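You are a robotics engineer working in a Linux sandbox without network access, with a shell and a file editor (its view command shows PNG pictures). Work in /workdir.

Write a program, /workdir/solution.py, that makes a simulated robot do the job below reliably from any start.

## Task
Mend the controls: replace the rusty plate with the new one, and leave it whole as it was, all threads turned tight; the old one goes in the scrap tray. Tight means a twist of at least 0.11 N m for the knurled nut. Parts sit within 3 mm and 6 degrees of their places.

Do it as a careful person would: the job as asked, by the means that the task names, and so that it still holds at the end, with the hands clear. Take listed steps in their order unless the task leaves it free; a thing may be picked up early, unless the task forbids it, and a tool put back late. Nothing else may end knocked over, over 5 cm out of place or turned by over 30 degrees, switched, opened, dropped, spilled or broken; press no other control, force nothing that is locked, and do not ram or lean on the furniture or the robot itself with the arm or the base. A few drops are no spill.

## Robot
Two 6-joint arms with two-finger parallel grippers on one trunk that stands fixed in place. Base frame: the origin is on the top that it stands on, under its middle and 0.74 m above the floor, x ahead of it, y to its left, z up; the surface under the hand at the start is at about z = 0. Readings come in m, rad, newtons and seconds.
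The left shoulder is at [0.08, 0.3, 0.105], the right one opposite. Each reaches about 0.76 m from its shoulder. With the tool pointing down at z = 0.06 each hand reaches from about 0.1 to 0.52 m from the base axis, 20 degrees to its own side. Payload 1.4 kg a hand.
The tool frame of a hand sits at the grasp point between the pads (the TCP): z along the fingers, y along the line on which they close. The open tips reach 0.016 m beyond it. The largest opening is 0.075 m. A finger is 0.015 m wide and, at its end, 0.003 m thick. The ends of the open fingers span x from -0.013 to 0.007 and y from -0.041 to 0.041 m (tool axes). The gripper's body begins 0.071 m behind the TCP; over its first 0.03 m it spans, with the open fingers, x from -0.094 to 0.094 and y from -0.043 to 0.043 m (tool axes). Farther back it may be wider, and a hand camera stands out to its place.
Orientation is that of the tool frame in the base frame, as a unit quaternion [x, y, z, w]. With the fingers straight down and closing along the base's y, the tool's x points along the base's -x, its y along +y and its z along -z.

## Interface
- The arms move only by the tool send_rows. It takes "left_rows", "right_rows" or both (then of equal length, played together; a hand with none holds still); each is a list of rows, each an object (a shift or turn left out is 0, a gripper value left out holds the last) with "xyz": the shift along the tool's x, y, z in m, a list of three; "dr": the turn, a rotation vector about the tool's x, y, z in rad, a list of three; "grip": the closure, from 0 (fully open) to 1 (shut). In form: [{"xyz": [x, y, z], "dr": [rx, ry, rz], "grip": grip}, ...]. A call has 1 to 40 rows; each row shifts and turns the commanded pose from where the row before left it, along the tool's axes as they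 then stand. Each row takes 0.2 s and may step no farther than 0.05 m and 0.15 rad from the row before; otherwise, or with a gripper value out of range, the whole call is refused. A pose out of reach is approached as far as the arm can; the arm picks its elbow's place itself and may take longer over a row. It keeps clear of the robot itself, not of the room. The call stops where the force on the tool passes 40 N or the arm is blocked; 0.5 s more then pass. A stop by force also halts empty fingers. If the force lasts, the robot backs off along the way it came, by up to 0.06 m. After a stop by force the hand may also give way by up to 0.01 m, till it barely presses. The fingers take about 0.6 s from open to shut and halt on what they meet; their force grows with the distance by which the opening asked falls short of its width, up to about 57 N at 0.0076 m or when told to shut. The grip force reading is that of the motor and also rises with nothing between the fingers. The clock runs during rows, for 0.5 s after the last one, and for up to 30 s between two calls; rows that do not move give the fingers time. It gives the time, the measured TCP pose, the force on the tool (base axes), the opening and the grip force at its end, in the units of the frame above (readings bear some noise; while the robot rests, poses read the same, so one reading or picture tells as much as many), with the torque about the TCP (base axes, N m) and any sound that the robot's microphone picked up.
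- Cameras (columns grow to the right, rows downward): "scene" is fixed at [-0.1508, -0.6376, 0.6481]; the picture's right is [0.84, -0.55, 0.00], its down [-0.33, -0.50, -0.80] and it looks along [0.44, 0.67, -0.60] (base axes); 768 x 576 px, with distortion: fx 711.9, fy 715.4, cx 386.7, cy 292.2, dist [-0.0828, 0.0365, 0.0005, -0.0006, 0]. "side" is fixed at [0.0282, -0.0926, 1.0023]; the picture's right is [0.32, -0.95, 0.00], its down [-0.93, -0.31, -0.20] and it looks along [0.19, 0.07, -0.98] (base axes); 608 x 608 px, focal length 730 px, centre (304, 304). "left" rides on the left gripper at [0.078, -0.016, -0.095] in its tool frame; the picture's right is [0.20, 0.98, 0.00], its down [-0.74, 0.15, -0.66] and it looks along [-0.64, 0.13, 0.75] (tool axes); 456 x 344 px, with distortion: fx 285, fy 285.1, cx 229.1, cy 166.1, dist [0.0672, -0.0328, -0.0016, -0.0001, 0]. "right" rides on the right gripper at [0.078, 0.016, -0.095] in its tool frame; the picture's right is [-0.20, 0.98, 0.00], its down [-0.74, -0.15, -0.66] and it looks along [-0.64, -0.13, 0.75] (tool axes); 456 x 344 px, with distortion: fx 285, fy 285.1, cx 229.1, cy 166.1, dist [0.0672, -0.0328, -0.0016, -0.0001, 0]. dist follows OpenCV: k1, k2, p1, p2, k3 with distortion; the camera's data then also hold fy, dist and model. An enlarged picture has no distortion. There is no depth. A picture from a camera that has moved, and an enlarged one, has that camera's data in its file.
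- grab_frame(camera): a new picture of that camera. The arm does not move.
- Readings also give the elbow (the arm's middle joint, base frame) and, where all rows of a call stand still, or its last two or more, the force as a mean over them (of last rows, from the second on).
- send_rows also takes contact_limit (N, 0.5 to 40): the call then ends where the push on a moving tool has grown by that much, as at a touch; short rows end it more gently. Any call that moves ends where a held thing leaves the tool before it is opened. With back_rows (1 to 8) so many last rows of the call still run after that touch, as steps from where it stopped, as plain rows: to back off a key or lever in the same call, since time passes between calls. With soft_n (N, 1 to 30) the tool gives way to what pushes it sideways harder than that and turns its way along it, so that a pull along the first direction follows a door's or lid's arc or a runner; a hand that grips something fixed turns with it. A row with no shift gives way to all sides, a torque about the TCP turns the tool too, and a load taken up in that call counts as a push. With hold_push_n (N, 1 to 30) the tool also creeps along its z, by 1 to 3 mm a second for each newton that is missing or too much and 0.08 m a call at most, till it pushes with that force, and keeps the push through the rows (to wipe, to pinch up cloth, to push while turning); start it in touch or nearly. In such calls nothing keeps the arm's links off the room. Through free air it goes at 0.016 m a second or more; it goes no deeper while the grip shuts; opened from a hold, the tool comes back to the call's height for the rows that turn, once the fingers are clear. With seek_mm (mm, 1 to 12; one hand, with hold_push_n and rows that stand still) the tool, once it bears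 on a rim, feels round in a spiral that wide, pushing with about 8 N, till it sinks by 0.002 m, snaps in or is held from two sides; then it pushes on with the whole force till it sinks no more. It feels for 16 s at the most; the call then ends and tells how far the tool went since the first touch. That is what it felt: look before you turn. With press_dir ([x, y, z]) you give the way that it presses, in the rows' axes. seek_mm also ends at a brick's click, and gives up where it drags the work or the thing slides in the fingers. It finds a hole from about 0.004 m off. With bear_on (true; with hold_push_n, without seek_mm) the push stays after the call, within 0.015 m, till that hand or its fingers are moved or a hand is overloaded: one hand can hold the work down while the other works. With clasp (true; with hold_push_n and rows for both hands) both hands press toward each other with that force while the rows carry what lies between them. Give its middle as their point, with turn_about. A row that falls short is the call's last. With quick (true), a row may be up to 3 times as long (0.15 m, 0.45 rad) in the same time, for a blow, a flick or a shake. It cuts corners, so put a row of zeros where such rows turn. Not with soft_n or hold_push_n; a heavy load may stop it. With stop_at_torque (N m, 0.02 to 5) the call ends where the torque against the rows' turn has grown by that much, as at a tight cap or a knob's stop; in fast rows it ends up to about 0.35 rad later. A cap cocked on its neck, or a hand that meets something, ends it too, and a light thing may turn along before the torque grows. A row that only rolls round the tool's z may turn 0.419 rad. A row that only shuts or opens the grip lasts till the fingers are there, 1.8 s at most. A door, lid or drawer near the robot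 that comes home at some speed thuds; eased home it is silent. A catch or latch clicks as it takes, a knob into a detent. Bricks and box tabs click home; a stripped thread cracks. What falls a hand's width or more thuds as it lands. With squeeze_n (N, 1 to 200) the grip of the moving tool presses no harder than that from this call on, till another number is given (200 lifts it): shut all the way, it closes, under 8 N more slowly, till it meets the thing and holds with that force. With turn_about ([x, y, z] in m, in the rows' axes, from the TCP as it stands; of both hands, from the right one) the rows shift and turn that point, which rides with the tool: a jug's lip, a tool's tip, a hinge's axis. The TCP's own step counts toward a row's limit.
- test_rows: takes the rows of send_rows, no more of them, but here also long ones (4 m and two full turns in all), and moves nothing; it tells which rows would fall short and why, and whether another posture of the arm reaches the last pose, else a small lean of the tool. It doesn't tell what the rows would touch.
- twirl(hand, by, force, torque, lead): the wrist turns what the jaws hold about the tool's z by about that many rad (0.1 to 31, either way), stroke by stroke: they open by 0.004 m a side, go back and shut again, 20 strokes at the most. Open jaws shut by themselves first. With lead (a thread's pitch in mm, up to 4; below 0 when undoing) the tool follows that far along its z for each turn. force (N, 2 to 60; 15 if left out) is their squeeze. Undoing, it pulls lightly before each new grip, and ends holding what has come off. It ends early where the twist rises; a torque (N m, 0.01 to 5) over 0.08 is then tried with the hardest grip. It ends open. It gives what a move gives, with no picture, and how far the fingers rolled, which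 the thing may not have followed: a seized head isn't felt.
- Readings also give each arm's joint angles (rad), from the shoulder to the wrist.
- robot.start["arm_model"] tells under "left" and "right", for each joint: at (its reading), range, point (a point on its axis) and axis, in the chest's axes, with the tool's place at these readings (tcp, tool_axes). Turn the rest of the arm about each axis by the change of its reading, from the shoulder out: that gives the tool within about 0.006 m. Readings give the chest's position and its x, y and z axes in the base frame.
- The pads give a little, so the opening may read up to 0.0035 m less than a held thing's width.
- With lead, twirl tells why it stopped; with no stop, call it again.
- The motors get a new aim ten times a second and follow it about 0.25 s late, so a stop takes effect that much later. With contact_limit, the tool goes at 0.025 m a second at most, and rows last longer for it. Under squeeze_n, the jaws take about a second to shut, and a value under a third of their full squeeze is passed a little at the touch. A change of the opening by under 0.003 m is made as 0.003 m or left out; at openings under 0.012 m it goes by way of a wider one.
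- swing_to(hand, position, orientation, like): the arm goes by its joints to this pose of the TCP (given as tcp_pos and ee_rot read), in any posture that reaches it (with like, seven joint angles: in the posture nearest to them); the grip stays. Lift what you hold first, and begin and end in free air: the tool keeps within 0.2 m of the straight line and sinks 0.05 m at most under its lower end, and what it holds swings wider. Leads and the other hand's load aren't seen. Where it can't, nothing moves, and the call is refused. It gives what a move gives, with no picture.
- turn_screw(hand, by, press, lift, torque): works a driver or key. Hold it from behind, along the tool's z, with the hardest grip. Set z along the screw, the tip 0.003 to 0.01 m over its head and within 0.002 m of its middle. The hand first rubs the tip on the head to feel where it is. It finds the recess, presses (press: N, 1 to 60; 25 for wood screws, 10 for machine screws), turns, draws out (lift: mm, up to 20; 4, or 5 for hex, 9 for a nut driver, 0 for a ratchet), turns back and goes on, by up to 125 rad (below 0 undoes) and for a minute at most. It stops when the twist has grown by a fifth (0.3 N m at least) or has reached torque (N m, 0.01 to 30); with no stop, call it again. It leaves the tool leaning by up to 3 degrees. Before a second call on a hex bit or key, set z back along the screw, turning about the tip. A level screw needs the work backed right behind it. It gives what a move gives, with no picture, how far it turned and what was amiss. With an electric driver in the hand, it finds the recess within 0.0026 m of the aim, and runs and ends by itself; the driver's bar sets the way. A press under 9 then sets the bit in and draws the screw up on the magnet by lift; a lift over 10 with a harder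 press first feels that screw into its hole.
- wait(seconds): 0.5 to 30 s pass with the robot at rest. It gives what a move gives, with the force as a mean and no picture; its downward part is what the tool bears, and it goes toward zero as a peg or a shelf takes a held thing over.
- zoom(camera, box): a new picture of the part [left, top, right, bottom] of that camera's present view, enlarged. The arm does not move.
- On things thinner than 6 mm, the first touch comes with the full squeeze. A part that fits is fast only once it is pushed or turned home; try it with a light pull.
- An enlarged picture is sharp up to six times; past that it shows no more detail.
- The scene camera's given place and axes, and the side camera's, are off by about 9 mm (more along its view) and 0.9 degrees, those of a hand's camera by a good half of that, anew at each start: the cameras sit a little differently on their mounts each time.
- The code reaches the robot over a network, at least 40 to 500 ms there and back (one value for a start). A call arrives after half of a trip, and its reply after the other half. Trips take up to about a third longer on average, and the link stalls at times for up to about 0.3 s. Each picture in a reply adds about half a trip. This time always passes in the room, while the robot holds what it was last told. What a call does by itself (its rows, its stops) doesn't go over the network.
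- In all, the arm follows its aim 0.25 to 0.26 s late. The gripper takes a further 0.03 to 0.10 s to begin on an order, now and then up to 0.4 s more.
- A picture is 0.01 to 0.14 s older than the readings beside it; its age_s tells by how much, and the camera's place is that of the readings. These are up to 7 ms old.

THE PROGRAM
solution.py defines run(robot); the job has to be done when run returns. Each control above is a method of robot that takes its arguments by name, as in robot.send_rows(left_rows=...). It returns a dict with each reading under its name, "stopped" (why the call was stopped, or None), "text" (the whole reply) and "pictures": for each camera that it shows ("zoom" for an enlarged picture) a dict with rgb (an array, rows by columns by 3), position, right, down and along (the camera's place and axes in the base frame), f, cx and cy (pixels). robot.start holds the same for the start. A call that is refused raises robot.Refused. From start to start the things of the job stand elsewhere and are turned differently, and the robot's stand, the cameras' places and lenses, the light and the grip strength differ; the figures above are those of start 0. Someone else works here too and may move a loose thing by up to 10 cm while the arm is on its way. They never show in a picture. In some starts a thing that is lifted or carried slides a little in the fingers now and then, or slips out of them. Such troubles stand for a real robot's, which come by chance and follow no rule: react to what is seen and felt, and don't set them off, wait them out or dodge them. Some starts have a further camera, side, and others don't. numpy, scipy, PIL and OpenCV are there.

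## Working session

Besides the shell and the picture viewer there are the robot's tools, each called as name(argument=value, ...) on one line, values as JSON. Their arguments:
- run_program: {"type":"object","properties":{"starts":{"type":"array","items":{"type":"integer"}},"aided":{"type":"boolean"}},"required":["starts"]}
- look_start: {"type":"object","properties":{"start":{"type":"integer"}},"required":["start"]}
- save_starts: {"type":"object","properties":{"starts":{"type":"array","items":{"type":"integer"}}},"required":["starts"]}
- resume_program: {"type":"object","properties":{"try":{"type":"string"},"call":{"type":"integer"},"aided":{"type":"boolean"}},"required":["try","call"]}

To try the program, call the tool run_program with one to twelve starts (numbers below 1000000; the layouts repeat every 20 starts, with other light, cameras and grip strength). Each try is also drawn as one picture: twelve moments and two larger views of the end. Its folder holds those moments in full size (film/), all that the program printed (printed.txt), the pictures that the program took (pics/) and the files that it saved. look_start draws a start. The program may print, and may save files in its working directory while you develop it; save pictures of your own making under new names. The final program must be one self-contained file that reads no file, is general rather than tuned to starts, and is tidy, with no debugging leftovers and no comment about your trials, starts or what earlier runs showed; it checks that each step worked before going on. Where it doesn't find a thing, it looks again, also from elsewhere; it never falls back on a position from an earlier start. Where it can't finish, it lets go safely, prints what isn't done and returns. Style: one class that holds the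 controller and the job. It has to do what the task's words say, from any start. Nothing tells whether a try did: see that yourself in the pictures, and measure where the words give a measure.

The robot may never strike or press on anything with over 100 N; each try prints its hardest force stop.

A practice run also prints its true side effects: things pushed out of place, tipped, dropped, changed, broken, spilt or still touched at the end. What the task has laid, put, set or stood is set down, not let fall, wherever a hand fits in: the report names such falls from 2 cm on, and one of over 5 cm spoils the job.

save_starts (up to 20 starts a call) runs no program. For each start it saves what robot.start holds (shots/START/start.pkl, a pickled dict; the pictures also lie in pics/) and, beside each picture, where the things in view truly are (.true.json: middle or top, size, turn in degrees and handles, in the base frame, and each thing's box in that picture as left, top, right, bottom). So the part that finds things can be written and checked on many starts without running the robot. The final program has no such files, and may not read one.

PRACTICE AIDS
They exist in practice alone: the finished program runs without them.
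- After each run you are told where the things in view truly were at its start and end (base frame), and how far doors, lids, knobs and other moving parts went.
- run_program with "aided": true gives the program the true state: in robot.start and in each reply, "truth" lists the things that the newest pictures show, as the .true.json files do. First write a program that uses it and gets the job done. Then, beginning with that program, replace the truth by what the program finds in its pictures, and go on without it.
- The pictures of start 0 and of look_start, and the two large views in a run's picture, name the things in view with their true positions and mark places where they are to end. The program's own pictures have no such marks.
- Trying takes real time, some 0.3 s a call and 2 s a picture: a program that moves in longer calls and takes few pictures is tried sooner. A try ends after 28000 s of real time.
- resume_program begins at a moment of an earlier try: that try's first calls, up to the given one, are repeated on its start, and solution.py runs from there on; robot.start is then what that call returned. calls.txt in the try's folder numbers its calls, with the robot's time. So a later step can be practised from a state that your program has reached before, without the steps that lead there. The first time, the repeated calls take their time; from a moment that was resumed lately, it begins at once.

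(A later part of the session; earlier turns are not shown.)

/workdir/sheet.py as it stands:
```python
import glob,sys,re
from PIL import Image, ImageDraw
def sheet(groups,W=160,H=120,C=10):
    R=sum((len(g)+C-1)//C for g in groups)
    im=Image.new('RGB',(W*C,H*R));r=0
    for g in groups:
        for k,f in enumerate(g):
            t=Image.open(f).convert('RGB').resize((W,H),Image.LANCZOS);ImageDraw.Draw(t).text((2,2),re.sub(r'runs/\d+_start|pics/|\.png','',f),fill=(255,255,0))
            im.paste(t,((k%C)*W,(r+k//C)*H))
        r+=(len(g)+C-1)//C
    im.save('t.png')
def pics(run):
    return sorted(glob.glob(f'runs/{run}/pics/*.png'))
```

View /workdir/t.png

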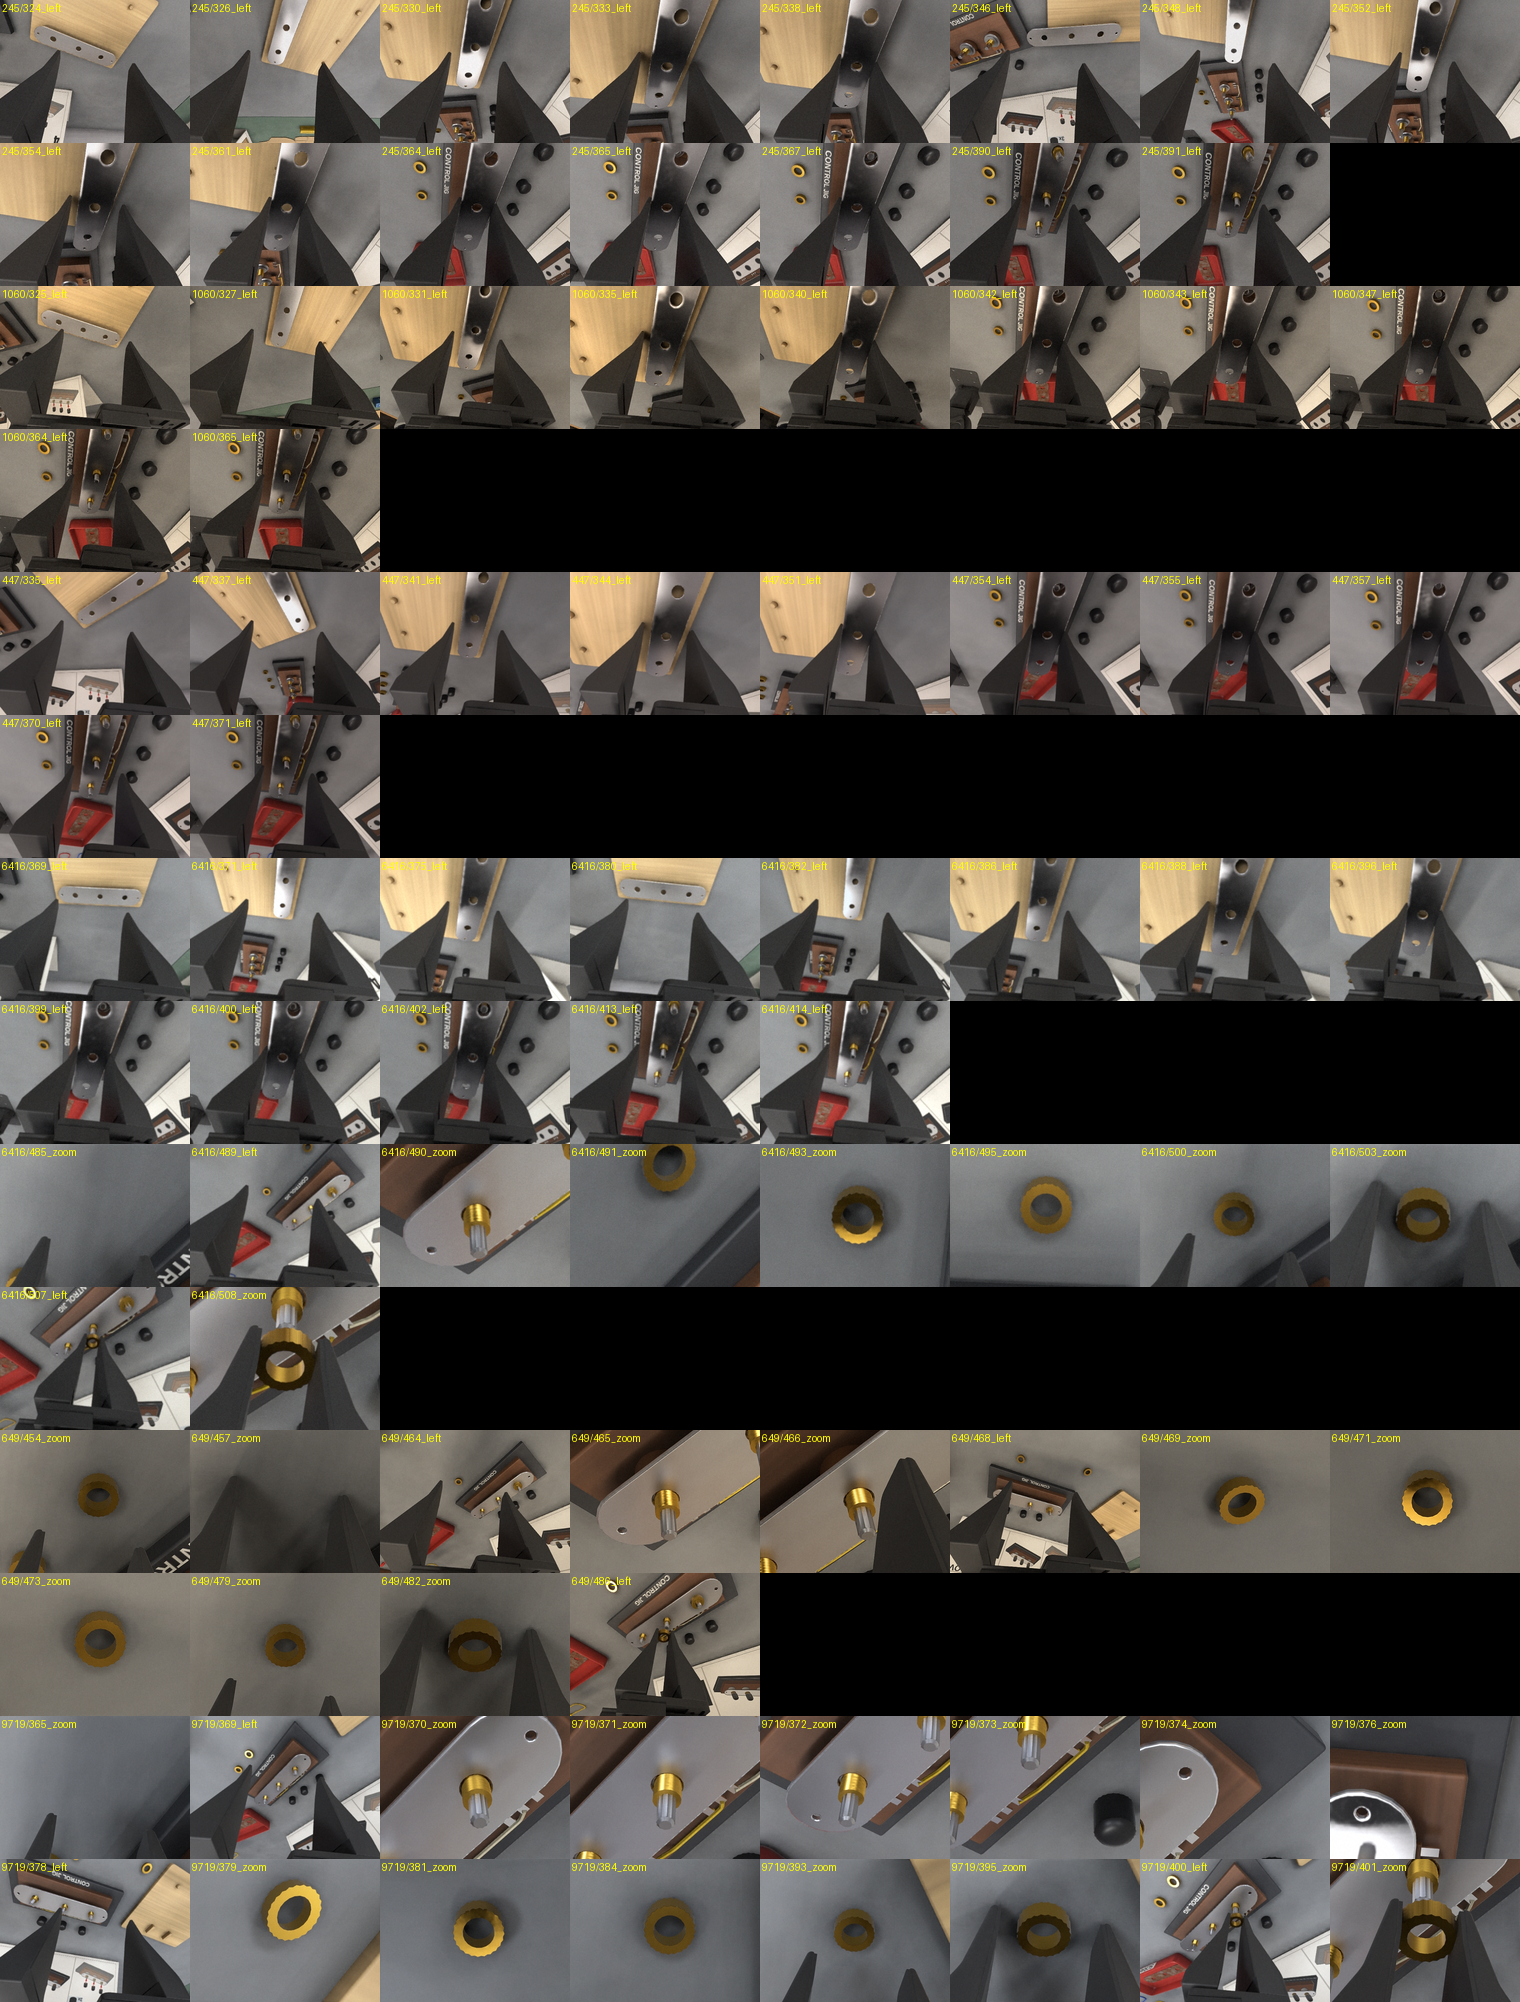

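```bash
cd /workdir && python3 - <<'E'
from sheet import *
def seq(run):
    p=[f for f in pics(run) if f.split('_')[-1][:3] in('lef','rig','zoo')]
    return p,''.join({'lef':'l','rig':'r','zoo':'Z'}[f.split('_')[-1][:3]] for f in p)
G=[]
for run,lo,n in (('043_start851',48,8),('043_start851',78,8),('044_start3113',76,8),('043_start1060',45,8),('044_start3113',46,8)):
    p,s=seq(run);G.append(p[lo:lo+n])
sheet(G,190,143,8)
E
```

```text
(no output)
```

View /workdir/t.png

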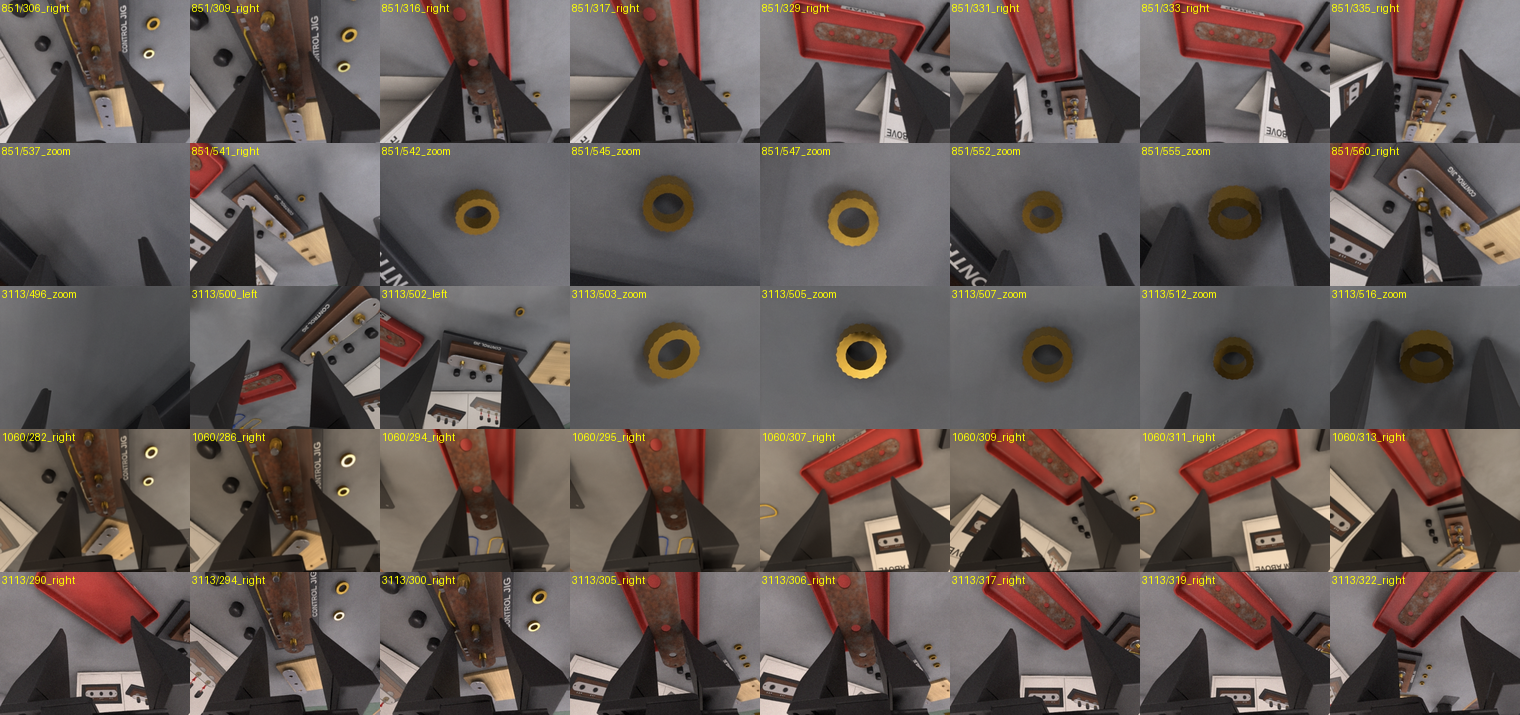

